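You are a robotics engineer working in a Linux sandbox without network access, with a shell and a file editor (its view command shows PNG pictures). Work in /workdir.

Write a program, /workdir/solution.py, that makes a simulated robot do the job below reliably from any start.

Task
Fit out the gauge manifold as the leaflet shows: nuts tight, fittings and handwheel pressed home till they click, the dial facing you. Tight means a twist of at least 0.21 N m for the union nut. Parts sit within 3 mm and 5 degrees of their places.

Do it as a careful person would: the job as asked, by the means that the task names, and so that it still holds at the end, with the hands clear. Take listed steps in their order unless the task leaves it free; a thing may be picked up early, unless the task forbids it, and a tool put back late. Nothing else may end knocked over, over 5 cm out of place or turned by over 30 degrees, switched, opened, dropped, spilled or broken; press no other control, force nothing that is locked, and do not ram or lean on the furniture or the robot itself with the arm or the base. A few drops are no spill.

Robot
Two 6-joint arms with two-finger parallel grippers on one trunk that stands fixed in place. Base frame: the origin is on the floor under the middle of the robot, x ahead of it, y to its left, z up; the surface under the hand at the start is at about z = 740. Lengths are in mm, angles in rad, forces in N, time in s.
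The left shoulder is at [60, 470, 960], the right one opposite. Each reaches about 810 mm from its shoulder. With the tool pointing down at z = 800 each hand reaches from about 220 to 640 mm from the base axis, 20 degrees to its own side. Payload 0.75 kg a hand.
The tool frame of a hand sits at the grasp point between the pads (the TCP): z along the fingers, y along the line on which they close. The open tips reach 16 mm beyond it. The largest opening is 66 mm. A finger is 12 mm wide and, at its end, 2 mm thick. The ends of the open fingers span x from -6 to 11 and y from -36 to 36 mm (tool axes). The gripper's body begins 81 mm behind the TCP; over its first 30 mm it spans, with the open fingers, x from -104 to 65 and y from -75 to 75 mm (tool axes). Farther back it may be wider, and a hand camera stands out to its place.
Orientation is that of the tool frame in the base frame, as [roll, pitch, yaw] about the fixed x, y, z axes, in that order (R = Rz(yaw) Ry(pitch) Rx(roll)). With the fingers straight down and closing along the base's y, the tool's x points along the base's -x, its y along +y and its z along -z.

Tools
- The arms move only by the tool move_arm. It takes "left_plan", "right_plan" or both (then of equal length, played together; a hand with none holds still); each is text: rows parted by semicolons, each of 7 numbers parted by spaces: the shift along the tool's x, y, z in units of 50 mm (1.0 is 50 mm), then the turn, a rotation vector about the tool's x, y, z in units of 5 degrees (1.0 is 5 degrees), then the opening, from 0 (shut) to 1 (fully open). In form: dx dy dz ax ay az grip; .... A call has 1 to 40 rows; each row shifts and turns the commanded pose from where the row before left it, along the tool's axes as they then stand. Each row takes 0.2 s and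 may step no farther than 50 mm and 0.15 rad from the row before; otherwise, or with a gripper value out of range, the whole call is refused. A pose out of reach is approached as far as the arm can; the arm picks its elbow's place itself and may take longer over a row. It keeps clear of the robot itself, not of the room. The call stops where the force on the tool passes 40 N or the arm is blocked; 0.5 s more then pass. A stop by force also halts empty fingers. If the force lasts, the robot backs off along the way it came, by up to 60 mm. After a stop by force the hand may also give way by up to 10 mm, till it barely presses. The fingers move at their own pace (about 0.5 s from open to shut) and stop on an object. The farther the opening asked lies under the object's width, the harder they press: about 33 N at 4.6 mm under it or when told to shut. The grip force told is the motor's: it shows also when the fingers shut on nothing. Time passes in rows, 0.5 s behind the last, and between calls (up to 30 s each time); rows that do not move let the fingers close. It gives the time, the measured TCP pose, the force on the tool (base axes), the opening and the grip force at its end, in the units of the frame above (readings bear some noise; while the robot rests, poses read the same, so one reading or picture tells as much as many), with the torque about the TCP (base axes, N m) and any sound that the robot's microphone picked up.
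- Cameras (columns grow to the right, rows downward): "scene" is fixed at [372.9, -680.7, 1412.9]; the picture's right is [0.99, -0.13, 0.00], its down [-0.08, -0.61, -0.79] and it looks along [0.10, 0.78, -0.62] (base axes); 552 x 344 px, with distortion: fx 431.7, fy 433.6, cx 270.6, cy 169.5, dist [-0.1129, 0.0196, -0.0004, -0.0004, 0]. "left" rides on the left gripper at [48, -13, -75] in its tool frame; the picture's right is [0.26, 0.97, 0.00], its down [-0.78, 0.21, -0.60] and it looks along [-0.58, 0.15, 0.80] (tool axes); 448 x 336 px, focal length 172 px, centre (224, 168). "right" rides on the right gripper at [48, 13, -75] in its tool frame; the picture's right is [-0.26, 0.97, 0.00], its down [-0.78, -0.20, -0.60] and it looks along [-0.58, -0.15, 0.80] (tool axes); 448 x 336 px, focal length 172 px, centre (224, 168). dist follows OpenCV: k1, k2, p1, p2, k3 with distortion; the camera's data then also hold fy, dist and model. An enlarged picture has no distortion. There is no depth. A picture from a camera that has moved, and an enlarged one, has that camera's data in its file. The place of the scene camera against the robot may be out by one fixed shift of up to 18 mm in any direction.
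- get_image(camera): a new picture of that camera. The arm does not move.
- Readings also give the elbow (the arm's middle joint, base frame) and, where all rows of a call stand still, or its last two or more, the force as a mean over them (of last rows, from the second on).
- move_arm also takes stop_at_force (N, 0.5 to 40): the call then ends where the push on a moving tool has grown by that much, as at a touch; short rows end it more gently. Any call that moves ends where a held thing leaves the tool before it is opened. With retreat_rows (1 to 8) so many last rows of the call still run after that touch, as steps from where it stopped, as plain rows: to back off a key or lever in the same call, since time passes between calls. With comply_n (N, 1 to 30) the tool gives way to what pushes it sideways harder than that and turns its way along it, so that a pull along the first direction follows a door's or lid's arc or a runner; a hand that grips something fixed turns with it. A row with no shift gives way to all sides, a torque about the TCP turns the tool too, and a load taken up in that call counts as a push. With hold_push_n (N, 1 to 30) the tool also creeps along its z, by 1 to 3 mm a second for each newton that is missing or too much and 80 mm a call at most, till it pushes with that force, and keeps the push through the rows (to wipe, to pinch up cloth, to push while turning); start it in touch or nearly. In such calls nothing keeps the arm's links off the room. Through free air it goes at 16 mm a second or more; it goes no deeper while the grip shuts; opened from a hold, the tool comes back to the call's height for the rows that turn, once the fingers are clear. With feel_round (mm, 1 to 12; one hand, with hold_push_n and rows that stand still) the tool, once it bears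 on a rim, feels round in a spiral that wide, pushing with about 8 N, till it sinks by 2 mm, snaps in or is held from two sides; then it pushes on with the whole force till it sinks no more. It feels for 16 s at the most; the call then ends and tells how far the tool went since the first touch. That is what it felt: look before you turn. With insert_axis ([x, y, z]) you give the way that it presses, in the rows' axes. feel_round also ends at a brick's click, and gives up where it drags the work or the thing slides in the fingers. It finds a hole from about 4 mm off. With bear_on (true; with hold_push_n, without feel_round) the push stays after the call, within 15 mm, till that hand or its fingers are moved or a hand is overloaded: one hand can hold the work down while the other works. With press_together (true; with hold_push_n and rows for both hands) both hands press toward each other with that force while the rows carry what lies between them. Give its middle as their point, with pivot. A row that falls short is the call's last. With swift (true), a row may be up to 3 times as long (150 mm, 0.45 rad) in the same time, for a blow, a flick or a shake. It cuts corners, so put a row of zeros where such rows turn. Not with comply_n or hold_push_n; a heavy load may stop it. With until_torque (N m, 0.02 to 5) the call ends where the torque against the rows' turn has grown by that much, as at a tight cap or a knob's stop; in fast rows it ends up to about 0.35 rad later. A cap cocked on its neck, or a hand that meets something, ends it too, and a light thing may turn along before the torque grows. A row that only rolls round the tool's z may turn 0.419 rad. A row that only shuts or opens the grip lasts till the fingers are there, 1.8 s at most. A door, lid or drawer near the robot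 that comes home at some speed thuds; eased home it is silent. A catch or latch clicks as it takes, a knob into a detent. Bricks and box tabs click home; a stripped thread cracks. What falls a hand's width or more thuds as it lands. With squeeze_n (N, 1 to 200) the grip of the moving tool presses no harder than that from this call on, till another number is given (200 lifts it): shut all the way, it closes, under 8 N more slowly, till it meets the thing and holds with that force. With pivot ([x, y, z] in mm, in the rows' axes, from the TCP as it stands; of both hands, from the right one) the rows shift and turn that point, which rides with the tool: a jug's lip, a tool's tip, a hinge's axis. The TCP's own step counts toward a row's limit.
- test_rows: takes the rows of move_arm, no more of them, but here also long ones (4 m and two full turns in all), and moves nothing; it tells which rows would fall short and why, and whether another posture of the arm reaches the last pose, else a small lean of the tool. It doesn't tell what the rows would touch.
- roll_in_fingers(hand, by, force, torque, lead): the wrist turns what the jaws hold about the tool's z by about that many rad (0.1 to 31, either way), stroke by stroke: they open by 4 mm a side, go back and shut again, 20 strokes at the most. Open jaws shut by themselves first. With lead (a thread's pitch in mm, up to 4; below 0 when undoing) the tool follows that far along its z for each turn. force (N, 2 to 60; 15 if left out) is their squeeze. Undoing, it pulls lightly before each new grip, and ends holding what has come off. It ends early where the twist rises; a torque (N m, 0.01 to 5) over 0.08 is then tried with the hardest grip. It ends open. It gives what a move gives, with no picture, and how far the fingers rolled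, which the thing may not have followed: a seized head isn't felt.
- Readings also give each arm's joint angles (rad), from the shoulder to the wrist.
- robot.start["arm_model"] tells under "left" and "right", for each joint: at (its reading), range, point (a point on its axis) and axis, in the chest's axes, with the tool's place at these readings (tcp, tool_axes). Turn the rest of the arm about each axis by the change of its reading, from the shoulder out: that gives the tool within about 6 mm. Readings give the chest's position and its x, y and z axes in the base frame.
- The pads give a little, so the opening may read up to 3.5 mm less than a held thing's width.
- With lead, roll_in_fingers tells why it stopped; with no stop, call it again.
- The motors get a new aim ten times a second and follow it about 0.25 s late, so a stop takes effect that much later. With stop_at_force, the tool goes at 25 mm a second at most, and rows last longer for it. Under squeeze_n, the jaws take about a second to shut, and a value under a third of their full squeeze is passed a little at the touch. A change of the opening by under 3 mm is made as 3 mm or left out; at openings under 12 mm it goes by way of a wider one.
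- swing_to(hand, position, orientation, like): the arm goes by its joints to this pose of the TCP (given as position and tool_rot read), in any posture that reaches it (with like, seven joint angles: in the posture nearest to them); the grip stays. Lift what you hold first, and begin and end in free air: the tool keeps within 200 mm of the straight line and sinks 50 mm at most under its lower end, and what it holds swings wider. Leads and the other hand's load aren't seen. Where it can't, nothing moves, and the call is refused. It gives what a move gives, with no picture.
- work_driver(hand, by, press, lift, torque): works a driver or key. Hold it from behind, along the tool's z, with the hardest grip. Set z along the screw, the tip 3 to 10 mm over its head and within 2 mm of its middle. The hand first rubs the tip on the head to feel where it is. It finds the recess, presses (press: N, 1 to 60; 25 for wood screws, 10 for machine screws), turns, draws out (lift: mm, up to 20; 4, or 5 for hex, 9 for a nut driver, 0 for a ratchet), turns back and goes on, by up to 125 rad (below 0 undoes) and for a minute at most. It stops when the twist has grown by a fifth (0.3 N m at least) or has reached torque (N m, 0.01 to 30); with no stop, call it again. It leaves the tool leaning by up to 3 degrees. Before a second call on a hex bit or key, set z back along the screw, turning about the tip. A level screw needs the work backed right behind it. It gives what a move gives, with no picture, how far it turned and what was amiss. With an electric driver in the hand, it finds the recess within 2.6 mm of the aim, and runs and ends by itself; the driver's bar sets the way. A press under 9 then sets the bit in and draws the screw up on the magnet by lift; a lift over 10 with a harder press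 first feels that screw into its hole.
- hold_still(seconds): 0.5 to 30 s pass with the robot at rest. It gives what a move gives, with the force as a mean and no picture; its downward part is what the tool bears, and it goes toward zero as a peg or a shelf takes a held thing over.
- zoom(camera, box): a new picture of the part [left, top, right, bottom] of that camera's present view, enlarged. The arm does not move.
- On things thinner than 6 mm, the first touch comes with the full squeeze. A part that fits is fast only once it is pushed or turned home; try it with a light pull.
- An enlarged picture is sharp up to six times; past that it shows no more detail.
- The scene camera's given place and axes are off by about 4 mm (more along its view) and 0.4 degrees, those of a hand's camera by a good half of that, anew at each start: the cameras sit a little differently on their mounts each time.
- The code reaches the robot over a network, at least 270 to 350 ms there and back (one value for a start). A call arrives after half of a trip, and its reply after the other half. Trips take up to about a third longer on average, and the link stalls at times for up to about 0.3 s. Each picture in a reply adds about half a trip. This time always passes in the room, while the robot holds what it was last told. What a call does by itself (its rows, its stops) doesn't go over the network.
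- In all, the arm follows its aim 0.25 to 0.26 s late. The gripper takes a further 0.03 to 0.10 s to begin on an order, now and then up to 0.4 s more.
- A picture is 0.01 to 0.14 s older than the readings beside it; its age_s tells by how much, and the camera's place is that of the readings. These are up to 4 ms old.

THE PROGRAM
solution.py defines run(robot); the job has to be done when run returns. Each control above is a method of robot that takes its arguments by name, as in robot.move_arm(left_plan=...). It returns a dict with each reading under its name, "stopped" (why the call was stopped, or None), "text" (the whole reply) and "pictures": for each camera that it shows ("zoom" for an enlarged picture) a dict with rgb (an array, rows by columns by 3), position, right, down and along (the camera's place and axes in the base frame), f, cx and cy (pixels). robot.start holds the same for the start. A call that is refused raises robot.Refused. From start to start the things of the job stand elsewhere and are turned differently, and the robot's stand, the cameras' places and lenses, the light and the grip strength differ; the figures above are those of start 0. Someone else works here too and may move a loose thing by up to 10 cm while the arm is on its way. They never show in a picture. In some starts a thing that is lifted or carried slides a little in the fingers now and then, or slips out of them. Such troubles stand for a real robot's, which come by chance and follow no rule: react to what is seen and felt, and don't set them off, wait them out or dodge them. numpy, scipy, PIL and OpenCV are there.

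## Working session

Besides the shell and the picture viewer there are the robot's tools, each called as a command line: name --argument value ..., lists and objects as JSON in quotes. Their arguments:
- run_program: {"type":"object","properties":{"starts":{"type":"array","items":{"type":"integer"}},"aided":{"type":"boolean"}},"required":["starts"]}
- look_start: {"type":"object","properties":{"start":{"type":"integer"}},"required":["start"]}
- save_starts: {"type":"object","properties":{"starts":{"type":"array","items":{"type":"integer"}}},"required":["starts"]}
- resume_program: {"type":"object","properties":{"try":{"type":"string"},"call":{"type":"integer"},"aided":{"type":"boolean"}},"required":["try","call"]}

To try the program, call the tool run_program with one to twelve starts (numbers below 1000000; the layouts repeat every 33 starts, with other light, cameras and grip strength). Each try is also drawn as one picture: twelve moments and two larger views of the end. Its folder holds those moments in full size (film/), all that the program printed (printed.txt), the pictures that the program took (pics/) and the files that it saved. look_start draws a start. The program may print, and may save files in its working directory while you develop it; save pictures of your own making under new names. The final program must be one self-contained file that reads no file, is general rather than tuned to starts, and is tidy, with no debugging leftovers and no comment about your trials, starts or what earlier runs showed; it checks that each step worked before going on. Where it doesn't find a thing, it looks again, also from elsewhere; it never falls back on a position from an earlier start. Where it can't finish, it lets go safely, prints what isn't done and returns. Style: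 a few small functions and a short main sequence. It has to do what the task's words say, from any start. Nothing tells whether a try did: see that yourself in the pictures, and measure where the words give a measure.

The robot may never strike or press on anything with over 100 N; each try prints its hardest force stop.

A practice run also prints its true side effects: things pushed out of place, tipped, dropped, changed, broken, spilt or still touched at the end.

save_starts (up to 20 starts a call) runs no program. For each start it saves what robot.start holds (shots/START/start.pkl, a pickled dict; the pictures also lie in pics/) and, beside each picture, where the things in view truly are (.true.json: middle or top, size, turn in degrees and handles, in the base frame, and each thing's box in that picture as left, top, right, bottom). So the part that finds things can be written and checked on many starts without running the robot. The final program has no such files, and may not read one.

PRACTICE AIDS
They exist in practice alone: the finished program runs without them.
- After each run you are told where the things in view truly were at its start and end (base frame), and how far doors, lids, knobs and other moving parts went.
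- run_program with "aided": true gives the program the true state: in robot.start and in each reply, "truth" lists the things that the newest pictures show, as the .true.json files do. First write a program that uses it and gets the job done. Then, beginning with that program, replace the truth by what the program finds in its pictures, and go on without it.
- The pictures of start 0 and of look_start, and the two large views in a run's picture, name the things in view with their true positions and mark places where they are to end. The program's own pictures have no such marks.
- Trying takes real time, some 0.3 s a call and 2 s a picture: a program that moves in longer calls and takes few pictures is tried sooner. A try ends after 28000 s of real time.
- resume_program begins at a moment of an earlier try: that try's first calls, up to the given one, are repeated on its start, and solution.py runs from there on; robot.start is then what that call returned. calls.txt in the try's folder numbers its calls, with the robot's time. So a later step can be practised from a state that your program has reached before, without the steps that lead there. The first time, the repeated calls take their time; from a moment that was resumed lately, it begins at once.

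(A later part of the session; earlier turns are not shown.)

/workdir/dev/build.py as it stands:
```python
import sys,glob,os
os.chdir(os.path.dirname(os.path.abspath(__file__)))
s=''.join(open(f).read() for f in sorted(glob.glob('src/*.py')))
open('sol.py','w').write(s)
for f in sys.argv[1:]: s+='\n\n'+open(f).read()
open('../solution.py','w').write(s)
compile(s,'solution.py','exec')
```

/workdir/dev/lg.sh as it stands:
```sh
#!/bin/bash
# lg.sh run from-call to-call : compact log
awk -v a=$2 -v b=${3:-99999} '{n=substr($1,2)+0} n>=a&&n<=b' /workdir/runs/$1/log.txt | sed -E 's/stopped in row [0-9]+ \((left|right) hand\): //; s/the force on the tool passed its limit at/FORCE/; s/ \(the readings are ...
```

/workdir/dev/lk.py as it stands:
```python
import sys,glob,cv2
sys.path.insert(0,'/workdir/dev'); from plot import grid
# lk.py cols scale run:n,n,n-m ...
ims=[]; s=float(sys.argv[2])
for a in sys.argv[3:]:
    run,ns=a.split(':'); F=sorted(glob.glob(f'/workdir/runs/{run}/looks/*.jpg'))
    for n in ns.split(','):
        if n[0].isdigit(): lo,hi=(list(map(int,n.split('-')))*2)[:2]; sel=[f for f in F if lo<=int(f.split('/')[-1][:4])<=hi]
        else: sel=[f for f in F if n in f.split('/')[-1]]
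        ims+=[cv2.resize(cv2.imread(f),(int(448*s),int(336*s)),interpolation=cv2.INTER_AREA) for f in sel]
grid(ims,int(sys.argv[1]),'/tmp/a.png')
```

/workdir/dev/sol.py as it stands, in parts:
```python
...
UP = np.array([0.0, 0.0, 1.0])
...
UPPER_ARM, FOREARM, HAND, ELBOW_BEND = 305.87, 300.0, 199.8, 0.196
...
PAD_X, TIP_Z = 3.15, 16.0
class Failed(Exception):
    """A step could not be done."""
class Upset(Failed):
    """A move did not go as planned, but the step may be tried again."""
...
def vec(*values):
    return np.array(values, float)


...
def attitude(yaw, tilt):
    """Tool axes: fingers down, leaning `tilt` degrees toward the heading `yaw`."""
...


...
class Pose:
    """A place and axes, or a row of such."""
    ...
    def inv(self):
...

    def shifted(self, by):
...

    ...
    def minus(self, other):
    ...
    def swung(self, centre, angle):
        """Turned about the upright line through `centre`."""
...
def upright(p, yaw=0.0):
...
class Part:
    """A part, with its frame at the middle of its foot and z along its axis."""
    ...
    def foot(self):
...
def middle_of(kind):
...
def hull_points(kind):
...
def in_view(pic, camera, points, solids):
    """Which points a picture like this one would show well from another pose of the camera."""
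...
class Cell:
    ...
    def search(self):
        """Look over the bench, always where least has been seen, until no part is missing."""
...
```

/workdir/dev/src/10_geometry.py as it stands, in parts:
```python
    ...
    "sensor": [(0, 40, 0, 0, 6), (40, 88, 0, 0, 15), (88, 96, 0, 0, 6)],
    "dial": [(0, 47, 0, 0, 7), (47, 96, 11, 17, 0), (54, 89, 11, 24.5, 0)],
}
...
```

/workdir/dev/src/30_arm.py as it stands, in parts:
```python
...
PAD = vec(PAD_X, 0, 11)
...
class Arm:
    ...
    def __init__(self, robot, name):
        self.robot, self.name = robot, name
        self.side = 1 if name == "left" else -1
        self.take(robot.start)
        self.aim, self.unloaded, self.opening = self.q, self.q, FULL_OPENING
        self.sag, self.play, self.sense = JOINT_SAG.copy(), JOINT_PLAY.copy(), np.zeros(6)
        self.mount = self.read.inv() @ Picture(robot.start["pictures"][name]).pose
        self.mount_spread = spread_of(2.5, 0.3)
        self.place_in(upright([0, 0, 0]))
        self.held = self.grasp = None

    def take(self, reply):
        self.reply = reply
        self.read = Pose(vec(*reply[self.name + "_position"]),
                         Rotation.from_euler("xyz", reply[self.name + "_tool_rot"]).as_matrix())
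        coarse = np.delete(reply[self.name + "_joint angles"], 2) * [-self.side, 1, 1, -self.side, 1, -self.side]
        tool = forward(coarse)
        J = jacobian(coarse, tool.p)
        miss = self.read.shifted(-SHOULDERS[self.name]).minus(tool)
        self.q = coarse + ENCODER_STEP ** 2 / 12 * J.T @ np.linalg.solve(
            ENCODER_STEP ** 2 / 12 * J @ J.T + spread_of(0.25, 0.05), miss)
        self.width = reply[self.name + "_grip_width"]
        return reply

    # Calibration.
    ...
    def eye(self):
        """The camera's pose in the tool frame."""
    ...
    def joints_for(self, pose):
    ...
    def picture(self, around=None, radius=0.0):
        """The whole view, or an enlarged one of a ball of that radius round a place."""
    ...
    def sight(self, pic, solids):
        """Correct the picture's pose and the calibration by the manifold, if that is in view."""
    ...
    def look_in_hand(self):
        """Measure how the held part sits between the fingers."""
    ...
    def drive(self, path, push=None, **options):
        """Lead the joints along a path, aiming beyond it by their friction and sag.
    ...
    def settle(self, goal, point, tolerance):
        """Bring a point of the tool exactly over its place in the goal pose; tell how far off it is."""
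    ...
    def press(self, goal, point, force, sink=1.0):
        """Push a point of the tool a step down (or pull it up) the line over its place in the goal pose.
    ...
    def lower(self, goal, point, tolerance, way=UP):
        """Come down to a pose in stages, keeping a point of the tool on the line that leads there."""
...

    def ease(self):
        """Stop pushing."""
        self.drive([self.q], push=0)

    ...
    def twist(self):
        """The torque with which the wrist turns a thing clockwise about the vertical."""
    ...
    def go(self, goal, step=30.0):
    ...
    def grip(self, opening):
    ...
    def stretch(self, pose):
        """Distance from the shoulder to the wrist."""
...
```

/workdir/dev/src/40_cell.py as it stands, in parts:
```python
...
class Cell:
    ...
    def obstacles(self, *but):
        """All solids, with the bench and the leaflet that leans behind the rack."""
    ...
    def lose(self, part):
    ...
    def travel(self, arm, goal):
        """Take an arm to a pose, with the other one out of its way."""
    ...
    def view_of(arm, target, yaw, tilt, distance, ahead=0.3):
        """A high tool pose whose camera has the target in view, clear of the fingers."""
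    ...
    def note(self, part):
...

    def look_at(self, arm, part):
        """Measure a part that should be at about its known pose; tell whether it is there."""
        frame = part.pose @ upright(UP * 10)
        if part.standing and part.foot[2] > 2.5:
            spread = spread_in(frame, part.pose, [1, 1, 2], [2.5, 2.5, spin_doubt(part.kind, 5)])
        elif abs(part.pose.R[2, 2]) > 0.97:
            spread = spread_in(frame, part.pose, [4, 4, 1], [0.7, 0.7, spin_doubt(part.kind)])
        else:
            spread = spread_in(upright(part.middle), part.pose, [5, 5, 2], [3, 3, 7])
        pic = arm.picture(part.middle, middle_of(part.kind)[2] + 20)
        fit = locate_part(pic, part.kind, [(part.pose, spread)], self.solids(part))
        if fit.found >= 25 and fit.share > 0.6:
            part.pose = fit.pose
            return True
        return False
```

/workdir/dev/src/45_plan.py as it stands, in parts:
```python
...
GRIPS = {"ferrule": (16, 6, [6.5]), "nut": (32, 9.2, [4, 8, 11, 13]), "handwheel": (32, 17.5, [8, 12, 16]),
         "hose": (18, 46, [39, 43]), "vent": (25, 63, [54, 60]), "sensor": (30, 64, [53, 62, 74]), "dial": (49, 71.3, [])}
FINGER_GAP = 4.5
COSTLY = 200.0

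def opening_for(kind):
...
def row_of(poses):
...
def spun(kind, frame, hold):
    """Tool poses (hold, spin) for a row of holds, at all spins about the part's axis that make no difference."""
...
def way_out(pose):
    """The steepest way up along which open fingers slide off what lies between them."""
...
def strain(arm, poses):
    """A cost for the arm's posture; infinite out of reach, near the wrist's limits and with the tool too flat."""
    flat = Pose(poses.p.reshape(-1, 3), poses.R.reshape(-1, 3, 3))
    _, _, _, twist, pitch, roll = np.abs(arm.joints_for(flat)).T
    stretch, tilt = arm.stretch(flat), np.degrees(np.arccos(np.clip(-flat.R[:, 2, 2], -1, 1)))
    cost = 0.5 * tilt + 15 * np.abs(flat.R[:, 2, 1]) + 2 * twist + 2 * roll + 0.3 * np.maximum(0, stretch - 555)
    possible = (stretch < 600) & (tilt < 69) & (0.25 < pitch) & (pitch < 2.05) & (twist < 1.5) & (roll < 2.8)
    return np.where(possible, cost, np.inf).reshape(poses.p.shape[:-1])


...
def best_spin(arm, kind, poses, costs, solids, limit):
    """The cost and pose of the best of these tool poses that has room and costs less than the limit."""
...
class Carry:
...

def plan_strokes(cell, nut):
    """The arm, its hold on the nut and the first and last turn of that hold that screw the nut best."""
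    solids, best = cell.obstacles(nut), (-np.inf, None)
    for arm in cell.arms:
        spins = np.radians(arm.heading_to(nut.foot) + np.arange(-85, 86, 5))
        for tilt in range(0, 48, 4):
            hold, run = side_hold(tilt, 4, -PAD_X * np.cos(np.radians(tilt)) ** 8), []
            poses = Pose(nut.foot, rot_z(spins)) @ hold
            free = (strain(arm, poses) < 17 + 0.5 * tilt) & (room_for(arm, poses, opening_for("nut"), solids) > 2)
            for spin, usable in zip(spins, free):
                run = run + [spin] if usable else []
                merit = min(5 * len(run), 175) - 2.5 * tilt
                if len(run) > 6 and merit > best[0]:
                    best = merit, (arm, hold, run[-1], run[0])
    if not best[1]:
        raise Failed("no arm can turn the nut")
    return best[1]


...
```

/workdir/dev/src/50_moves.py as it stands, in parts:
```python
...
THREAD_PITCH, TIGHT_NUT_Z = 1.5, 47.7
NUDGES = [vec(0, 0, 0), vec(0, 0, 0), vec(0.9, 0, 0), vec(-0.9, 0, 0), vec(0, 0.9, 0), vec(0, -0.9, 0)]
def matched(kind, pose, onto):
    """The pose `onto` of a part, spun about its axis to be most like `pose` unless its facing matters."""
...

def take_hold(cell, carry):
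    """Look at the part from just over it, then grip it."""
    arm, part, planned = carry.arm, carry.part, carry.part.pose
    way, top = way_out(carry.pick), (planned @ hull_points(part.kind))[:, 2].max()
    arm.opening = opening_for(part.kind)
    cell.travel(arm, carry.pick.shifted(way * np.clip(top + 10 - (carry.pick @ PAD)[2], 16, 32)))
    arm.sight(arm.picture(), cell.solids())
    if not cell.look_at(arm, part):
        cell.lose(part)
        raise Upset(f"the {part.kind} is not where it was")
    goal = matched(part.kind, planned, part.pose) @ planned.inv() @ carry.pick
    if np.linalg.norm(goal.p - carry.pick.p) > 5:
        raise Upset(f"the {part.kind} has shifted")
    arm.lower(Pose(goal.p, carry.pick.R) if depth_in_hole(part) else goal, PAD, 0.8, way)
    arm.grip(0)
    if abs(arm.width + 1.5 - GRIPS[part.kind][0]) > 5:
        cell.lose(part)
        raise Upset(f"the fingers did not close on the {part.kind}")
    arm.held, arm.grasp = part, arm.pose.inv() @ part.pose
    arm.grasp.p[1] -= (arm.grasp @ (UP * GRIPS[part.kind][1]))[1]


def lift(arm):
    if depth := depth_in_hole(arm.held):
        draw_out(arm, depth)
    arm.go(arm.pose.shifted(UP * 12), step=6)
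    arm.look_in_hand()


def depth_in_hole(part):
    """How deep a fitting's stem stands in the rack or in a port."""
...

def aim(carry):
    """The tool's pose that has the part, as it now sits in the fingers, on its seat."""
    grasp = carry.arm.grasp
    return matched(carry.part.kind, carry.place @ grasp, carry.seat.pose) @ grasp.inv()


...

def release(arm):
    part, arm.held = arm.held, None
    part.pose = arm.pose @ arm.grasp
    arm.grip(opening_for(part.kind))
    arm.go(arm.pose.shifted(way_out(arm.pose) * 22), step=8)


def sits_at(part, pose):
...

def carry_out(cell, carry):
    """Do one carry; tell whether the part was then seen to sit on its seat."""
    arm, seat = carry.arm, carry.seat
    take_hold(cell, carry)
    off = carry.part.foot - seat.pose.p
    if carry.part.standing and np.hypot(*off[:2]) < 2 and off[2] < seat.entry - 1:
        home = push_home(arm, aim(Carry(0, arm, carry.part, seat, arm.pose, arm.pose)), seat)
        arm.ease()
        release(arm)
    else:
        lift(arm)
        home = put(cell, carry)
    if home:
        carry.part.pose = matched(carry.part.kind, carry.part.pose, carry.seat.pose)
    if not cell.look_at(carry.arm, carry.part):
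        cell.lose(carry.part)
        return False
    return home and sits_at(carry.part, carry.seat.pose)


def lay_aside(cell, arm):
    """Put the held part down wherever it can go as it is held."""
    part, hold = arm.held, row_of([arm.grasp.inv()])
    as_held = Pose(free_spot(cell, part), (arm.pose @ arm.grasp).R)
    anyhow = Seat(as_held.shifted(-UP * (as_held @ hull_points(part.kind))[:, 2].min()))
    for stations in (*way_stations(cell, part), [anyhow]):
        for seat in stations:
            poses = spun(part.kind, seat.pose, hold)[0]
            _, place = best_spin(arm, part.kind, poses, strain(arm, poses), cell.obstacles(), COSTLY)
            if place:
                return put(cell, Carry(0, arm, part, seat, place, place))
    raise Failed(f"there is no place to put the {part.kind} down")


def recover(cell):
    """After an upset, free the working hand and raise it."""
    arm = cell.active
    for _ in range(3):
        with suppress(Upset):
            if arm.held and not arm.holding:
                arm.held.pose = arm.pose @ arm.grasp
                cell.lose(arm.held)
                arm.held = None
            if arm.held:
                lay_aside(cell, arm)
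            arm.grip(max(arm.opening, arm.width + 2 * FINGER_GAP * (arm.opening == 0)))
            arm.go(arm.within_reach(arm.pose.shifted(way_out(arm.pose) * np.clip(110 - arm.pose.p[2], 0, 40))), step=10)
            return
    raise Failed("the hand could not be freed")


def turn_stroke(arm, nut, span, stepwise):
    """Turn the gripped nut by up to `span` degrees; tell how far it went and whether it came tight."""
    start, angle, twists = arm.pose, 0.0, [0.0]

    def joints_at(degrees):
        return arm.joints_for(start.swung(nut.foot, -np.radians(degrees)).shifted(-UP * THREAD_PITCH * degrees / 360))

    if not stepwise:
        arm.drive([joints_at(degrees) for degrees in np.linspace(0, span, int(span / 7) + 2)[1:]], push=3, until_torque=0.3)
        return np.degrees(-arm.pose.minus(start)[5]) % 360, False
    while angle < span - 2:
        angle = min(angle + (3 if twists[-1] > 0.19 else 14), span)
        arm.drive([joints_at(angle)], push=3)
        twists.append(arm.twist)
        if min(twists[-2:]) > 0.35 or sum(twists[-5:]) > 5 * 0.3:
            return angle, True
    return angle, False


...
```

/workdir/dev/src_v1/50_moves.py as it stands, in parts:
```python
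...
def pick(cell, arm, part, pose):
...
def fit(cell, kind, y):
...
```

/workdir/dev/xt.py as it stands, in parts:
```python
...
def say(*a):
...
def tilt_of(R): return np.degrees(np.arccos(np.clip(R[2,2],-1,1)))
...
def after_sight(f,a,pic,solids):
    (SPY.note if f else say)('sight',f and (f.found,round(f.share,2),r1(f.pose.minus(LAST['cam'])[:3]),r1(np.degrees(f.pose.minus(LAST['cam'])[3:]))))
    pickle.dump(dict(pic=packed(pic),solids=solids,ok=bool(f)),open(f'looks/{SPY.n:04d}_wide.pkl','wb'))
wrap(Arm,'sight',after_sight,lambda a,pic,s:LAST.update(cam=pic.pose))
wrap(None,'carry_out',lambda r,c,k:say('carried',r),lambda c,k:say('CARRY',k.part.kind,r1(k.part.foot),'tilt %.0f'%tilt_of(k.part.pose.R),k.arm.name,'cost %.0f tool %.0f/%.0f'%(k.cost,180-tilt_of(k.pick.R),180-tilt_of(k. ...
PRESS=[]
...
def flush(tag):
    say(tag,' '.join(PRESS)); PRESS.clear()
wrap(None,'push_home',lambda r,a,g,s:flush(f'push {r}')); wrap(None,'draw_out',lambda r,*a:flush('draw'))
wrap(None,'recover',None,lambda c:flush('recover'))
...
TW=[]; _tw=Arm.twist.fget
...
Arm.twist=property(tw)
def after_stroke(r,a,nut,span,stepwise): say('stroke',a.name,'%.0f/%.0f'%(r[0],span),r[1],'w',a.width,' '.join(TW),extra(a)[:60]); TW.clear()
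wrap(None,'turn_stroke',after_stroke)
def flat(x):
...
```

```bash
cd /workdir/dev; grep -h 'stroke.*True' ../runs/030_*/log.txt | cut -c1-110; cat > /tmp/t.py <<'E'
import sys,re,numpy as np
from scipy.spatial.transform import Rotation as Ro
t=open(f'/workdir/runs/{sys.argv[1]}/spy.txt').read(); a,b=int(sys.argv[2]),int(sys.argv[3])
for blk in re.split(r'\n(?=#\d+ )','\n'+t)[1:]:
    n=int(blk.split()[0][1:])
    if not a<=n<=b or 'move_arm' not in blk: continue
    L=blk.split('\n'); side='left' if 'left' in L[0] else 'right'
    g=lambda k:np.array(eval(next(l.split(': ',1)[1] for l in L if l.startswith(f'{side}_{k}'))))
    R=Ro.from_euler('xyz',g('tool_rot')).as_matrix(); ra=re.search(r'read-aim \[(.*?)\]',blk)
    print(n,g('position'),'yaw %.1f'%np.degrees(np.arctan2(-R[0,1],R[1,1])),'F',(R.T@g('wrist_force')).round(0),'T',(R.T@g('ft_torque')).round(2),'w',g('grip_width'),g('finger_force'),ra and ra.group(1).split())
E
python3 /tmp/t.py 030_start15 583 595; python3 /tmp/t.py 030_start7 392 406;  python3 /tmp/t.py 030_start0 497 507
```

```text
#296 stroke left 51/170 True w 30.4 15 26 27 13 44 51 
#392 stroke left 43/170 True w 30.1 22 21 21 7 35 37 38 
#506 stroke right 93/140 True w 30.4 9 17 28 28 3 1 7 38 46 
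#300 stroke left 87/170 True w 30.2 9 7 -1 16 3 44 44 
#405 stroke left 52/170 True w 30.5 26 27 31 34 30 24 22 14 49 41 
#509 stroke right 31/140 True w 30.2 7 42 44 
#601 stroke right 101/170 True w 30.9 7 6 10 10 14 7 35 40 
#299 stroke left 26/170 True w 30.1 24 29 31 37 45 
#407 stroke left 73/120 True w 30.4 3 -4 -1 -2 39 37 
#500 stroke right 87/170 True w 30.4 9 10 4 11 10 48 44 
#593 stroke right 57/170 True w 30.4 18 29 26 25 20 8 46 36 
#321 stroke left 26/170 True w 30.2 28 26 35 31 35 
#404 stroke left 26/170 True w 31.1 29 26 31 35 32 
583 [ 459.8 -127.   808.7] yaw 127.5 F [ -0. -11.   1.] T [-0.22 -0.03  0.01] w 41.3 0.1 ['0.01', '1.11', '0.44', '0.02', '-0.05', '0.16']
584 [ 458.7 -126.9  808.1] yaw 127.5 F [ 0. -6.  3.] T [ 0.11  0.04 -0.01] w 41.3 0.0 ['0.02', '1.09', '0.66', '0.02', '-0.18', '0.13']
585 [ 459.  -126.6  808.2] yaw 127.5 F [ 1. -5. -1.] T [-0.04 -0.02 -0.01] w 30.7 32.7 None
586 [ 459.  -126.6  808.1] yaw 114.1 F [-2. -8. -1.] T [-0.46 -0.04 -0.18] w 30.7 33.5 ['0.1', '0.74', '0.45', '0.07', '-0.24', '-0.45']
587 [ 459.  -127.   808.1] yaw 101.1 F [-1. -4.  0.] T [ 0.28 -0.13 -0.29] w 31.0 32.7 ['0.15', '0.74', '0.12', '-0.17', '-0.12', '-1.22']
588 [ 459. -127.  808.] yaw 97.5 F [-2. -4.  0.] T [-0.02 -0.06 -0.26] w 31.0 33.3 ['0.27', '0.74', '0.12', '-0.16', '0.18', '-0.7']
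589 [ 459.  -127.1  808. ] yaw 94.5 F [-2. -3.  1.] T [ 0.02 -0.11 -0.25] w 31.0 33.1 ['0.27', '0.71', '0.2', '-0.17', '0.16', '-0.72']
590 [ 458.9 -127.3  807.8] yaw 91.2 F [ 6.  9. -6.] T [ 0.16 -0.06 -0.2 ] w 30.7 33.0 ['0.26', '-0.56', '0.72', '-0.17', '0.18', '-0.4']
591 [ 458.8 -128.   807.9] yaw 88.2 F [ 3.  2. -2.] T [ 0.07 -0.13 -0.08] w 30.4 33.0 ['0.17', '0.27', '0.61', '-0.18', '0.4', '-0.42']
592 [ 458.5 -128.2  807.9] yaw 75.2 F [ 3.  1. -1.] T [ 0.22 -0.15 -0.46] w 30.1 32.6 ['0.14', '0.51', '0.11', '-0.2', '0.47', '-1.5']
593 [ 458.5 -128.3  807.8] yaw 72.2 F [-5. -5. -4.] T [-0.06 -0.01 -0.36] w 30.4 33.1 ['0.04', '0.56', '0.19', '-0.24', '0.45', '-1.38']
594 [ 458.4 -128.3  807.9] yaw 71.7 F [-1. -1. -0.] T [ 0.02 -0.21 -0.22] w 30.4 33.0 ['0.11', '0.92', '0.58', '-0.24', '0.41', '-0.79']
595 [ 458.5 -127.4  807.2] yaw 70.8 F [-12.  -7.   0.] T [-0.07  0.25 -0.07] w 41.3 0.0 None
392 [460.3 157.8 809.7] yaw -79.4 F [ 7. -7. -6.] T [0.05 0.06 0.01] w 30.0 33.3 ['-0.12', '-1.43', '0.67', '-0.1', '0.18', '-0.48']
393 [460.3 157.9 809.6] yaw -93.6 F [-9. 11. -7.] T [ 0.32  0.39 -0.02] w 30.0 33.1 ['-0.09', '-0.61', '0.12', '-0.05', '0.19', '-0.22']
394 [460.1 158.  809.6] yaw -107.2 F [-3.  8.  6.] T [ 0.02 -0.01 -0.11] w 30.0 33.1 ['-0.1', '0.75', '0.46', '-0.06', '-0.14', '-0.59']
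395 [460.1 157.8 809.5] yaw -121.0 F [  0. -13.  -6.] T [-0.42  0.09 -0.06] w 30.0 33.0 ['-0.12', '-1.37', '0.64', '-0.05', '-0.01', '-0.84']
396 [460.  157.8 809.6] yaw -121.4 F [  1. -14.   4.] T [-0.55  0.04 -0.04] w 30.0 33.3 ['-0.05', '-0.21', '0.55', '0.08', '0.28', '-0.32']
397 [460.3 158.  809.6] yaw -121.5 F [-0. -2. -0.] T [ 0.19 -0.07 -0.03] w 41.0 0.1 None
398 [460.2 157.3 812.2] yaw 46.6 F [1. 7. 1.] T [ 0.36 -0.06 -0.  ] w 41.0 0.1 ['-0.05', '0.11', '0.35', '0.01', '0.27', '-0.02']
399 [459.8 157.7 812.2] yaw 46.6 F [-0. -7. -3.] T [-0.43 -0.01  0.01] w 31.1 33.2 None
400 [459.7 157.6 812.4] yaw 33.8 F [-4. -9.  3.] T [ 0.26  0.17 -0.29] w 31.1 32.6 ['0.13', '0.93', '0.1', '-0.36', '0.07', '-1.56']
401 [459.6 157.6 812.4] yaw 31.0 F [-3. -8.  6.] T [ 0.15  0.06 -0.26] w 31.1 32.5 ['-0.08', '0.84', '0.19', '-0.07', '-0.01', '-1.65']
402 [459.6 157.6 812.3] yaw 27.9 F [ 4.  6. -5.] T [-0.03 -0.02 -0.31] w 31.1 33.0 ['-0.05', '-1.38', '0.65', '-0.29', '-0.04', '-1.53']
403 [459.6 157.7 812.3] yaw 25.1 F [-4. -7.  5.] T [ 0.23 -0.07 -0.35] w 31.1 33.1 ['0.01', '0.93', '0.13', '-0.41', '0.1', '-1.73']
404 [459.5 157.7 812.3] yaw 21.9 F [-2. -1.  6.] T [ 0.34 -0.08 -0.31] w 31.1 33.2 ['0.03', '0.93', '0.11', '-0.23', '0.12', '-1.51']
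405 [459.5 157.7 812.3] yaw 21.3 F [-2. -3.  4.] T [-0.02  0.24 -0.19] w 31.1 33.0 ['0.05', '0.46', '0.49', '-0.08', '0.03', '-0.73']
406 [459.5 157.5 812.5] yaw 20.8 F [3. 5. 3.] T [ 0.22 -0.24 -0.02] w 41.0 0.1 None
497 [459.6  -8.8 802.1] yaw 119.5 F [-1. -3.  0.] T [ 0.18 -0.16  0.  ] w 30.8 32.5 None
498 [459.2  -9.1 802.3] yaw 106.4 F [-15. -26.   2.] T [-0.44  0.07 -0.09] w 30.8 33.2 ['-0.07', '1.91', '0.18', '-0.16', '0.24', '-0.72']
499 [458.6  -9.2 802.1] yaw 92.5 F [-19. -20.   3.] T [-0.35  0.13 -0.17] w 30.1 33.5 ['-0.11', '2.', '0.1', '-0.13', '0.42', '-0.75']
500 [458.1  -8.7 802. ] yaw 79.1 F [-24. -15.   5.] T [-0.04  0.16 -0.27] w 30.1 33.0 ['-0.1', '1.87', '0.47', '-0.05', '-0.01', '-1.39']
501 [458.   -8.8 802.1] yaw 76.2 F [-17.  -9.   2.] T [-0.02 -0.02 -0.28] w 30.1 33.0 ['-0.12', '2.04', '0.02', '-0.16', '0.44', '-1.41']
502 [457.9  -8.8 802. ] yaw 72.1 F [-24. -11.   3.] T [-0.37  0.23 -0.03] w 30.1 33.1 ['-0.17', '1.81', '0.55', '0.04', '-0.04', '-0.4']
503 [457.4  -8.5 802.3] yaw 58.1 F [-26.  -5.   4.] T [-0.24  0.3  -0.01] w 30.1 33.6 ['-0.22', '1.87', '0.41', '0.09', '0.1', '-0.56']
504 [456.9  -8.1 802.4] yaw 44.2 F [-27.   2.   5.] T [ 0.06  0.32 -0.07] w 30.1 33.5 ['-0.25', '1.46', '1.26', '0.13', '-0.65', '-0.71']
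505 [456.3  -7.7 802.3] yaw 31.6 F [ 9. -5. -6.] T [-0.19 -0.18 -0.37] w 30.1 32.8 ['-0.21', '-1.08', '2.23', '-0.12', '-1.19', '-1.83']
506 [456.1  -7.6 802.2] yaw 28.3 F [ 21. -11.  -9.] T [-0.26 -0.22 -0.45] w 30.4 33.0 ['-0.1', '-0.77', '1.59', '-0.42', '-0.54', '-1.55']
507 [456.2  -7.6 802.3] yaw 27.7 F [-4.  1. -3.] T [ 0.19  0.28 -0.19] w 30.4 32.8 ['-0.03', '0.8', '0.87', '-0.16', '0.37', '-0.76']
```

```bash
cd /workdir/dev; grep -hE 'snap' ../runs/030_*/log.txt | grep -v FORCE | awk '{s=$1; for(i=NF-11;i<=NF;i++) s=s" "$i; print s}'; grep -h '#659 push' ../runs/030_start15/log.txt | cut -c190-; python3 /tmp/t.py 030_start15 652 659 | cut -c1-150;  python3 /tmp/t.py 030_start14 663 670 | cut -c1-150; python3 lk.py 4 0.9 030_start15:622,663,666,689 030_start14:641,674,702,741
```

```text
#670 -0.2@5/0.2 -0.3@5/0.2 -0.2@6/0.3 -0.4@8/0.1 -0.5@10/0.1 -0.6@12/0.5 -0.7@15/0.6 -3.5@19/3.6 -3.7@19/3.9 -4.9@24/5.0 -6.3@24/5.5!heard: snap
#737 1.0@4/0.9 0.4@5/1.9 0.4@5/1.2 0.2@6/0.3 0.1@8/0.5 0.0@10/0.2 0.1@12/0.5 -0.4@15/2.1 -0.9@15/2.4 -1.2@15/2.8 -2.5@19/2.2!heard: snap
#685 2.7@2/0.1 2.6@3/0.3 2.6@4/0.2 2.6@5/0.3 2.6@6/0.2 2.5@8/0.6 2.6@10/0.5 2.6@12/0.5 0.8@15/0.8 0.8@15/0.8 -1.1@19/0.9!heard: snap
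#746 1.7@1/1.9 1.4@1/0.7 1.2@2/0.4 1.3@3/0.4 1.3@4/0.5 1.3@5/0.5 1.2@6/0.3 1.1@8/0.3 1.0@10/0.9 0.9@12/1.5 -0.5@15/1.9!heard: snap
#807 -0.2@3/1.9 -0.3@3/1.6 -0.1@4/1.6 0.1@5/1.7 -0.1@6/1.6 -0.4@8/1.8 -0.6@10/1.8 -0.2@12/2.7 -0.8@15/3.0 -0.4@15/2.9 -1.3@19/2.9!heard: snap
#865 3.7@2/1.8 1.1@2/1.6 1.1@2/0.7 1.0@3/0.9 1.1@4/0.8 1.0@5/1.1 1.3@6/1.3 1.2@8/1.5 1.2@10/1.4 1.1@12/2.6 0.3@15/3.1!heard: snap
#902 9.6@3/0.7 6.0@4/0.8 1.0@4/0.8 0.9@4/0.5 0.9@5/0.9 0.9@6/0.7 0.9@8/0.7 0.9@10/0.7 0.8@12/0.7 0.7@15/0.7 -0.2@19/0.3!heard: snap
 0.4@5/1.8 0.7@6/0.8 0.5@8/0.8 0.1@10/0.9 -0.0@10/0.8 -0.4@12/2.1 -0.4@12/2.1 -0.5@15/2.4 -0.8@19/2.9 -5.5@24/8.3
652 [ 457.3 -131.5  839.4] yaw 41.1 F [ -1.  -1. -11.] T [ 0.11 -0.3  -0.11] w 16.6 32.7 ['0.23', '-1.41', '0.06', '-0.41', '-0.09', '0.76']
653 [ 457.4 -131.6  839.3] yaw 41.0 F [ -7.  -0. -13.] T [-0.05 -0.    0.07] w 16.6 33.5 ['0.28', '-1.59', '-0.15', '-0.56', '-0.28', '1.']
654 [ 457.4 -131.6  839.2] yaw 40.9 F [-11.  -1. -12.] T [-0.04  0.31  0.07] w 16.6 32.9 ['0.22', '-1.64', '-0.13', '-0.69', '-0.41', '1.16']
655 [ 456.7 -132.   838.8] yaw 41.4 F [ -5.  -0. -13.] T [ 0.1  -0.47 -0.12] w 16.6 33.0 ['0.08', '-1.94', '-0.35', '0.12', '-0.37', '-0.19']
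656 [ 456.6 -131.9  838.7] yaw 40.8 F [-13.  -1. -11.] T [-0.    0.18  0.04] w 16.6 33.1 ['0.16', '-2.', '-0.35', '-0.3', '-0.36', '0.69']
657 [ 456.5 -132.1  838.6] yaw 40.9 F [-11.  -0. -11.] T [ 0.09 -0.53 -0.1 ] w 16.6 33.4 ['0.24', '-2.36', '-0.62', '-0.09', '-0.75', '0.42']
658 [ 456.3 -132.3  838.3] yaw 40.9 F [-21.   0.  -6.] T [ 0.04 -0.15 -0.07] w 16.6 32.6 ['0.29', '-2.78', '-0.94', '-0.1', '-1.25', '0.55']
659 [ 453.1 -135.1  833.5] yaw 40.7 F [-20.   0. -10.] T [ 0.01 -0.58 -0.08] w 16.6 33.2 ['0.36', '-3.05', '-1.3', '-0.34', '-0.97', '0.97']
663 [456.5 -76.1 833.2] yaw -56.0 F [  4.   1. -16.] T [ 0.05 -0.54 -0.06] w 16.7 33.2 ['-0.03', '-1.05', '-0.45', '0.54', '-0.29', '-0.53']
664 [456.4 -76.  833.2] yaw -56.0 F [-12.   1.  -7.] T [-0.11 -0.54  0.05] w 16.7 32.7 ['-0.08', '-1.46', '-0.64', '0.45', '-0.89', '-0.43']
665 [456.4 -75.9 833.2] yaw -56.0 F [ -9.   0. -10.] T [-0.09 -0.62  0.08] w 16.7 33.1 ['-0.05', '-1.82', '-0.89', '0.35', '-1.26', '-0.4']
666 [456.4 -75.7 833. ] yaw -56.0 F [-32.   3.   3.] T [ 0.01 -0.18 -0.05] w 16.7 32.8 ['0.04', '-2.26', '-1.19', '0.43', '-1.8', '-0.53']
667 [455.1 -74.  830.4] yaw -55.8 F [-32.   3.  -2.] T [ 0.04 -0.33 -0.06] w 16.7 33.2 ['-0.02', '-2.86', '-1.25', '0.77', '-2.08', '-0.92']
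668 [455.  -73.8 830. ] yaw -55.8 F [-19.   2.  -9.] T [ 0.02 -0.58 -0.04] w 16.7 32.9 ['0.05', '-3.', '-1.26', '0.83', '-1.41', '-0.93']
669 [454.6 -72.8 828.9] yaw -56.1 F [-27.   3.  -9.] T [ 0.   -0.73  0.02] w 16.7 33.6 ['0.16', '-3.72', '-1.56', '0.37', '-2.25', '-0.26']
670 [454.6 -72.5 827.3] yaw -55.9 F [-28.   3.  -9.] T [ 0.12 -0.34 -0.07] w 16.7 33.0 ['0.06', '-3.67', '-1.53', '0.44', '-1.95', '-0.54']
```

View /tmp/a.png

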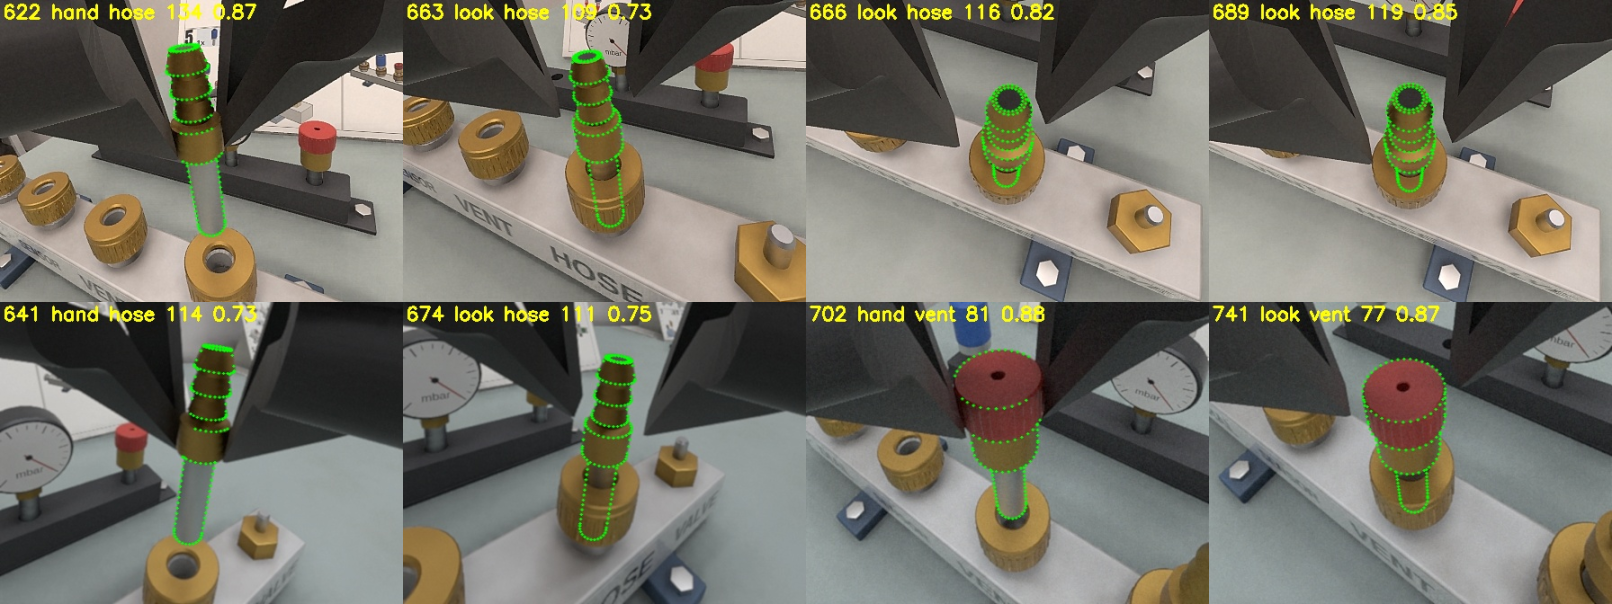

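```bash
cd /workdir/dev
cat > ed.py <<'E'
def sub(f,*pairs):
    s=open('/workdir/dev/src/'+f).read()
    for a,b in pairs:
        assert s.count(a)==1,(f,a,s.count(a))
        s=s.replace(a,b)
    open('/workdir/dev/src/'+f,'w').write(s)
def between(f,a,b,new):
    s=open('/workdir/dev/src/'+f).read(); i=s.index(a); j=s.index(b,i+1) if b else len(s)
    open('/workdir/dev/src/'+f,'w').write(s[:i]+new+s[j:])
E
python3 - <<'E'
from ed import *
sub('30_arm.py',('''        self.side = 1 if name == "left" else -1
''','''        self.side, self.clicks = 1 if name == "left" else -1, 0
'''),('''        self.width = reply[self.name + "_grip_width"]
''','''        self.width = reply[self.name + "_grip_width"]
        self.clicks += "snap" in reply.get("text", "")
'''),
('''    def ease(self):''','''    def ease(self):'''))
sub('40_cell.py',('''    def look_at(self, arm, part):''','''    def inspect(self, arm, part):
        """Measure a part from where the arm is or else from where it shows best; tell whether it is there."""
        pic, points, solids = arm.picture(), part.pose @ hull_points(part.kind), self.solids(part)
        arm.sight(pic, self.solids())
        if self.look_at(arm, part):
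            return True
        views = [self.view_of(arm, part.middle, yaw, tilt, 240) for tilt in (0, 20, 40) for yaw in (0, -40, 40, -80, 80)]
        self.travel(arm, max(views, key=lambda view: in_view(pic, view @ arm.eye, points, solids).mean()))
        arm.sight(arm.picture(), self.solids())
        return self.look_at(arm, part)

    def look_at(self, arm, part):'''),
("if fit.found >= 25 and fit.share > 0.6:","if fit.found >= 35 and fit.share > 0.62:"))
sub('45_plan.py',('''    cost = 0.5 * tilt + 15 * np.abs(flat.R[:, 2, 1]) + 2 * twist + 2 * roll + 0.3 * np.maximum(0, stretch - 555)
''','''    leverage = 1 / np.sqrt(np.maximum(1 - (stretch / (UPPER_ARM + FOREARM)) ** 2, 1e-4))
    cost = 0.5 * tilt + 15 * np.abs(flat.R[:, 2, 1]) + 2 * twist + 2 * roll + 14 * np.maximum(0, leverage - 2.2)
'''),
("(strain(arm, poses) < 17 + 0.5 * tilt)","(strain(arm, poses) < 21 + 0.5 * tilt)"),
('''def plan_strokes(''','''def plan_press(cell, part, seat):
    """The arm and pose that best have the edge of the shut fingertips on the top of a part on its seat."""
    top, best = Pose(2 * middle_of(part.kind), np.eye(3)), (COSTLY, None, None)
    touches = row_of([top @ Pose(FINGER_EDGE, attitude(0, tilt).T).inv() for tilt in range(6, 60, 3)])
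    poses = spun(None, seat.pose, touches)
    poses = Pose(poses.p.reshape(-1, 3), poses.R.reshape(-1, 3, 3))
    for arm in cell.arms:
        costs = strain(arm, poses)
        cost, pose = best_spin(arm, "ferrule", poses, costs, cell.obstacles(part), min(best[0], costs.min() + 15))
        best = (cost, arm, pose) if pose else best
    if not best[1]:
        raise Failed(f"no arm can press on the {part.kind}")
    return best[1:]


def plan_strokes('''),
("FINGER_GAP = 4.5\n","FINGER_GAP, FINGER_EDGE = 4.5, vec(8, 0, TIP_Z)\n"))
between('50_moves.py','def take_hold','def lift','''def take_hold(cell, carry):
    """Look at the part from just over it, then grip it."""
    arm, part, planned = carry.arm, carry.part, carry.part.pose
    way, top = way_out(carry.pick), (planned @ hull_points(part.kind))[:, 2].max()
    over = carry.pick.shifted(way * np.clip(top + 10 - (carry.pick @ PAD)[2], 16, 32))
    arm.opening = opening_for(part.kind)
    cell.travel(arm, over)
    if not cell.inspect(arm, part):
        cell.lose(part)
        raise Upset(f"the {part.kind} is not where it was")
    goal = matched(part.kind, planned, part.pose) @ planned.inv() @ carry.pick
    if np.linalg.norm(goal.p - carry.pick.p) > 5:
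        raise Upset(f"the {part.kind} has shifted")
    if np.linalg.norm(arm.pose.p - over.p) > 25:
        cell.travel(arm, over)
        arm.sight(arm.picture(), cell.solids())
    arm.lower(Pose(goal.p, carry.pick.R) if depth_in_hole(part) else goal, PAD, 0.8, way)
    arm.grip(0)
    if abs(arm.width + 1.5 - GRIPS[part.kind][0]) > 5:
        cell.lose(part)
        raise Upset(f"the fingers did not close on the {part.kind}")
    arm.held, arm.grasp = part, arm.pose.inv() @ part.pose
    arm.grasp.p[1] -= (arm.grasp @ (UP * GRIPS[part.kind][1]))[1]


''')
between('50_moves.py','def aim(','def release','''def aim(arm, place, seat):
    """The tool's pose, near the planned one, that has the held part on its seat."""
    return matched(arm.held.kind, place @ arm.grasp, seat.pose) @ arm.grasp.inv()


def push_home(arm, goal, point, seat):
    """Push a part down, gently till it has entered, then harder as it sticks; tell whether it got home."""
    force, height, clicks = 0.0, seat.entry + 2, arm.clicks
    with suppress(Upset):
        for _ in range(80):
            before, height = height, arm.press(goal, point, force, 1.0 if height > seat.entry - 3 else 2.5)
            most = min(seat.force, 3 if height > seat.entry - 1.2 else 8 if height < 1 and not seat.clicks else np.inf)
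            stuck, drift = before - height < 0.4, np.hypot(*(arm.pose @ point - goal @ point)[:2])
            if arm.clicks > clicks or height < -2.5 or stuck and force >= most or drift > 3.5 + 2 * seat.clicks:
                break
            force = min(max(most, force), force + stuck * max(1.0, force / 5))
    arm.ease()
    return height < 3.5 and (arm.clicks > clicks or force >= seat.force) if seat.clicks else height < 2


def seat_held(arm, goal, seat):
    """Push the held part in and let go if it will stay there; tell whether it got home, or None if it is still held."""
    part, home = arm.held, push_home(arm, goal, arm.grasp.p, seat)
    height = (arm.pose @ arm.grasp).p[2] - seat.pose.p[2]
    if not home and height > 0.5 * seat.entry:
        return None
    release(arm)
    part.pose = matched(part.kind, part.pose, seat.pose).shifted(UP * max(0, height) * (not home))
    return home


def put(cell, arm, place, seat):
    """Bring the held part to its seat and let go of it there; tell whether it got home."""
    cell.travel(arm, aim(arm, place, seat).shifted(UP * (seat.entry + 14)))
    for nudge in NUDGES:
        arm.sight(arm.picture(), cell.solids())
        arm.look_in_hand()
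        goal = aim(arm, place, seat).shifted(nudge)
        arm.lower(goal.shifted(UP * (seat.entry + 2)), arm.grasp.p, 0.5 if seat.entry else 3)
        if (home := seat_held(arm, goal, seat)) is not None:
            return home
        arm.go(goal.shifted(UP * (seat.entry + 10)), step=4)
    raise Upset(f"the {arm.held.kind} does not go in")


def press_on(cell, part, seat):
    """Press a part that stands in its seat home with the shut fingertips; tell whether it got there."""
    arm, goal = plan_press(cell, part, seat)
    high = part.foot[2] - seat.pose.p[2]
    arm.opening = opening_for(part.kind)
    cell.travel(arm, goal.shifted(UP * (high + 16)))
    arm.sight(arm.picture(), cell.solids())
    arm.grip(0)
    arm.lower(goal.shifted(UP * (high + 2.5)), FINGER_EDGE, 0.7)
    home = push_home(arm, goal, FINGER_EDGE, seat)
    arm.go(goal.shifted(UP * (high + 16)), step=6)
    arm.grip(opening_for(part.kind))
    part.pose = part.pose.shifted(-UP * high * home)
    return home


''')
between('50_moves.py','def carry_out','def lay_aside','''def entered(part, seat):
    """Whether a part stands well down in its seat."""
    off = part.foot - seat.pose.p
    return part.standing and np.hypot(*off[:2]) < 2.5 and off[2] < 0.7 * seat.entry


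def carry_out(cell, carry):
    """Do one carry; tell whether the part was then seen to sit on its seat."""
    arm, part, seat = carry.arm, carry.part, carry.seat
    take_hold(cell, carry)
    home = seat_held(arm, aim(arm, arm.pose, seat), seat) if entered(part, seat) else None
    if home is None:
        lift(arm)
        home = put(cell, arm, carry.place, seat)
    if seat.clicks and not home and cell.inspect(arm, part) and entered(part, seat):
        home = press_on(cell, part, seat)
    if not cell.inspect(cell.active, part):
        cell.lose(part)
        return False
    return home and sits_at(part, seat.pose)


''')
sub('50_moves.py',("return put(cell, Carry(0, arm, part, seat, place, place))","return put(cell, arm, place, seat)"),
('''            if arm.held:
                lay_aside''','''            if arm.held:
                lift(arm)
                lay_aside'''))
between('50_moves.py','def turn_stroke',None,'''def is_tight(twists):
    """Whether the twist has peaked, or has stayed high while the pads slid round the nut."""
    return sum(twist > 0.38 for twist in twists[-3:]) >= 2 or sum(twist > 0.25 for twist in twists[-16:]) >= 10


def turn_stroke(arm, nut, span, twists):
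    """Turn the gripped nut by up to `span` degrees and tell how far; near its seat go by steps and note the twist."""
    start, angle = arm.pose, 0.0

    def joints_at(degrees):
        return arm.joints_for(start.swung(nut.foot, -np.radians(degrees)).shifted(-UP * THREAD_PITCH * degrees / 360))

    if nut.foot[2] - THREAD_PITCH * span / 360 > TIGHT_NUT_Z + 0.7:
        arm.drive([joints_at(degrees) for degrees in np.linspace(0, span, int(span / 7) + 2)[1:]], push=3, until_torque=0.3)
        return np.degrees(-arm.pose.minus(start)[5]) % 360
    while angle < span - 2 and not is_tight(twists):
        angle = min(angle + (4 if max(twists[-3:], default=0) > 0.2 else 13), span)
        arm.drive([joints_at(angle)], push=3)
        twists.append(arm.twist)
    return angle


def screw(cell, nut):
    """Screw a nut down, stroke by stroke, till the wrist feels that it is tight; tell whether it then sits low."""
    arm, hold, first, last = plan_strokes(cell, nut)
    spin, turned, twists = (first + last) / 2, 0.0, []
    arm.opening = opening_for("nut")
    cell.travel(arm, (upright(nut.foot, spin) @ hold).shifted(UP * 22))
    arm.sight(arm.picture(), cell.solids())
    arm.lower(upright(nut.foot, spin) @ hold, PAD, 1.5)
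    while not is_tight(twists):
        if turned > 1600:
            raise Failed("a nut does not come tight")
        spins = np.linspace(spin, first, 2 + int(np.degrees(abs(first - spin)) / 7))[1:]
        arm.drive([arm.joints_for(upright(nut.foot, spin) @ hold) for spin in spins])
        arm.settle(upright(nut.foot, first) @ hold, PAD, 1.2)
        arm.grip(0)
        if abs(arm.width + 1.5 - GRIPS["nut"][0]) > 3:
            raise Upset("the fingers did not close on the nut")
        angle = turn_stroke(arm, nut, np.degrees(first - last), twists)
        spin, turned = first - np.radians(angle), turned + angle
        nut.foot[2] = max(TIGHT_NUT_Z, nut.foot[2] - THREAD_PITCH * angle / 360)
        arm.ease()
        arm.grip(opening_for("nut"))
    arm.go(arm.pose.shifted(UP * 22), step=8)
    seen = Part("nut", upright(nut.foot))
    return cell.inspect(arm, seen) and seen.foot[2] < TIGHT_NUT_Z + 2
''')
s=open('xt.py').read()
s=s.replace("lambda r,a,g,s:flush(f'push {r}'))","lambda r,a,g,p,s:flush(f'push {r}'))")
s=s.replace("def after_stroke(r,a,nut,span,stepwise): say('stroke',a.name,'%.0f/%.0f'%(r[0],span),r[1],","def after_stroke(r,a,nut,span,tw): (say if TW or r<span-5 else SPY.note)('stroke',a.name,'%.0f/%.0f'%(r,span),is_tight(tw),")
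s=s.replace("(SPY.note if f else say)('sight'","SPY.note('sight'")
s=s.replace("'cost %.0f tool %.0f/%.0f'%(k.cost,180-tilt_of(k.pick.R),180-tilt_of(k.place.R))","'cost %.0f tool %.0f/%.0f reach %.0f/%.0f'%(k.cost,180-tilt_of(k.pick.R),180-tilt_of(k.place.R),k.arm.stretch(k.pick),k.arm.stretch(k.place))")
s+="\nwrap(None,'plan_press',lambda r,c,p,s:say('PRESS',r[0].name,'tool %.0f reach %.0f'%(180-tilt_of(r[1].R),r[0].stretch(r[1]))))\nwrap(None,'plan_strokes',lambda r,c,n:say('SCREW',r[0].name,'tool %.0f span %.0f'%(180-tilt_of(r[1].R),np.degrees(r[2]-r[3]))))\n"
open('xt.py','w').write(s)
E
python3 build.py; cat t_dry.py
```

```text
from t_plan import *
import sol
STEPS=[(k,n) for k in('ferrule','nut') for n in('dial','sensor','vent','hose')]+[(n,None) for n in('hose','vent','dial','sensor','handwheel')]
def d2(c,k):
    S=c.obstacles(k.part); w=opening_for(k.part.kind); r=room_for(k.arm,row_of([k.pick,k.place]),w,S)
    return '%s%s %s c%.0f t%.0f/%.0f r%.1f/%.1f'%(k.part.kind[:3],k.part.middle[:2].round().astype(int).tolist(),k.arm.name[0],k.cost,*np.degrees(np.arccos([-k.pick.R[2,2],-k.place.R[2,2]])),*r)
def dry(c,steps=STEPS,loud=False):
    out=[];n=0
    for kind,port in steps:
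        seat=seat_for(kind,port)
        if not c.spare(kind): continue
        for _ in range(5):
            try: k=plan_rescue(c,kind,seat) or plan_next(c,kind,seat)
            except Failed as e: out.append('FAILED '+str(e)); return n,out
            n+=1; s=d2(c,k); r=room_for(k.arm,row_of([k.pick,k.place]),opening_for(k.part.kind),c.obstacles(k.part))
            if loud or r[0]<2.5 or r[1]<2 or k.cost>(95 if k.seat is not seat else 80) or k.part.kind!=kind: out.append(s+(' ->st' if k.seat is not seat else ''))
            k.part.pose=k.seat.pose
            if k.seat is seat: k.part.fitted=True; break
        else: out.append('LOOP '+kind); return n,out
    return n,out
if __name__=='__main__':
  for st in map(int,sys.argv[1:]):
    c,M=layout(st); t0=time.time(); n,out=dry(c); print(st,M[:2].round(),n,'%.0fs'%(time.time()-t0),' | '.join(out),flush=True)
```

```bash
cd /workdir/dev; python3 - <<'E'
from ed import *
sub('10_geometry.py',("(47, 96, 11, 17, 0), (54, 89, 11, 24.5, 0)]","(54, 89, 11, 24.5, 0), (47, 96, 11, 17, 0)]"))
s=open('t_dry.py').read()
s=s.replace("r%.1f/%.1f'%","r%.1f/%.1f s%.0f/%.0f'%").replace("k.place.R[2,2]])),*r)","k.place.R[2,2]])),*r,k.arm.stretch(k.pick),k.arm.stretch(k.place))")
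s=s.replace("if loud or r[0]<2.5 or r[1]<2 or k.cost>(95 if k.seat is not seat else 80) or k.part.kind!=kind:","if loud or r[0]<2 or r[1]<1 or k.arm.stretch(k.pick)>583 or k.arm.stretch(k.place)>578 or -k.pick.R[2,2]<.6 or k.part.kind!=kind:")
s=s.replace("            if k.seat is seat: k.part.fitted=True; break","""            if k.seat is seat:
                k.part.fitted=True
                if kind=='nut':
                    a,h,f,l=plan_strokes(c,k.part)
                    if np.degrees(f-l)<90: out.append('screw %s t%.0f span%.0f'%(port,np.degrees(np.arccos(-h.R[2,2])),np.degrees(f-l)))
                if seat.clicks:
                    a,p=plan_press(c,k.part,seat)
                    if p.R[2,2]>-.85: out.append('press %s t%.0f s%.0f'%(kind,np.degrees(np.arccos(-p.R[2,2])),a.stretch(p)))
                break""")
open('t_dry.py','w').write(s)
E
python3 build.py; (python3 t_dry.py 0 1 2 3 4 5 6 7 8 9 > /tmp/d1.txt 2>&1 &  python3 t_dry.py 10 11 12 13 14 15 16 17 18 19 > /tmp/d2.txt 2>&1; wait); cat /tmp/d1.txt /tmp/d2.txt
```

```text
0 [460.   0.] 13 20s nut[37, -20] r c71 t16/16 r1.8/10.7 s590/507
1 [410. 150.] 13 8s dia[110, -40] l c133 t36/54 r20.0/1.8 s493/493 ->st | dia[-150, -70] l c66 t54/36 r1.8/20.0 s493/307
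2 [460. -50.] 14 16s fer[62, 43] r c75 t22/22 r0.7/1.3 s578/451 | dia[110, -40] r c134 t36/54 r20.0/1.8 s542/443 ->st | dia[-150, 10] l c66 t54/36 r1.8/20.0 s521/489
3 [460. 100.] 13 4s fer[224, 76] l c98 t36/36 r0.3/1.2 s566/534
4 [460.  50.] 12 4s nut[175, 64] l c119 t28/28 r0.2/11.8 s590/546
5 [460.   0.] 15 5s 
6 [ 460. -100.] 14 6s fer[45, 142] l c65 t10/10 r2.7/6.5 s592/499 ->st | nut[189, -86] r c59 t18/18 r5.0/9.1 s588/538
7 [460. 100.] 13 3s 
8 [510.  50.] 14 5s screw hose t20 span80 | dia[110, -40] l c93 t44/44 r8.6/12.3 s587/411
9 [460.   0.] 16 9s sen[110, 100] l c100 t66/24 r7.1/9.9 s528/438 ->st | nut[182, 44] l c67 t42/42 r4.0/8.0 s586/539
10 [460.   0.] 12 14s nut[42, -14] r c63 t20/20 r2.3/9.1 s589/492
11 [460.  50.] 14 12s nut[42, -57] r c103 t22/22 r1.1/13.0 s592/479 ->st
12 [510.   0.] 15 5s screw vent t24 span80 | press vent t33 s536 | dia[110, -40] r c101 t56/56 r5.3/5.8 s554/573
13 [460.   0.] 15 8s nut[44, 29] l c65 t14/14 r2.1/11.0 s589/432 ->st
14 [460.   0.] 13 3s 
15 [460. -50.] 13 4s 
16 [460. 100.] 14 12s sen[110, 100] l c99 t66/24 r7.1/9.9 s537/412 ->st
17 [460. -50.] 14 5s 
18 [ 460. -100.] 13 4s 
19 [410. 100.] 14 17s ven[110, -110] r c92 t42/43 r20.0/7.0 s511/531 ->st
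```

```bash
cd /workdir/dev; python3 build.py xh.py xt.py
```

```text
(no output)
```

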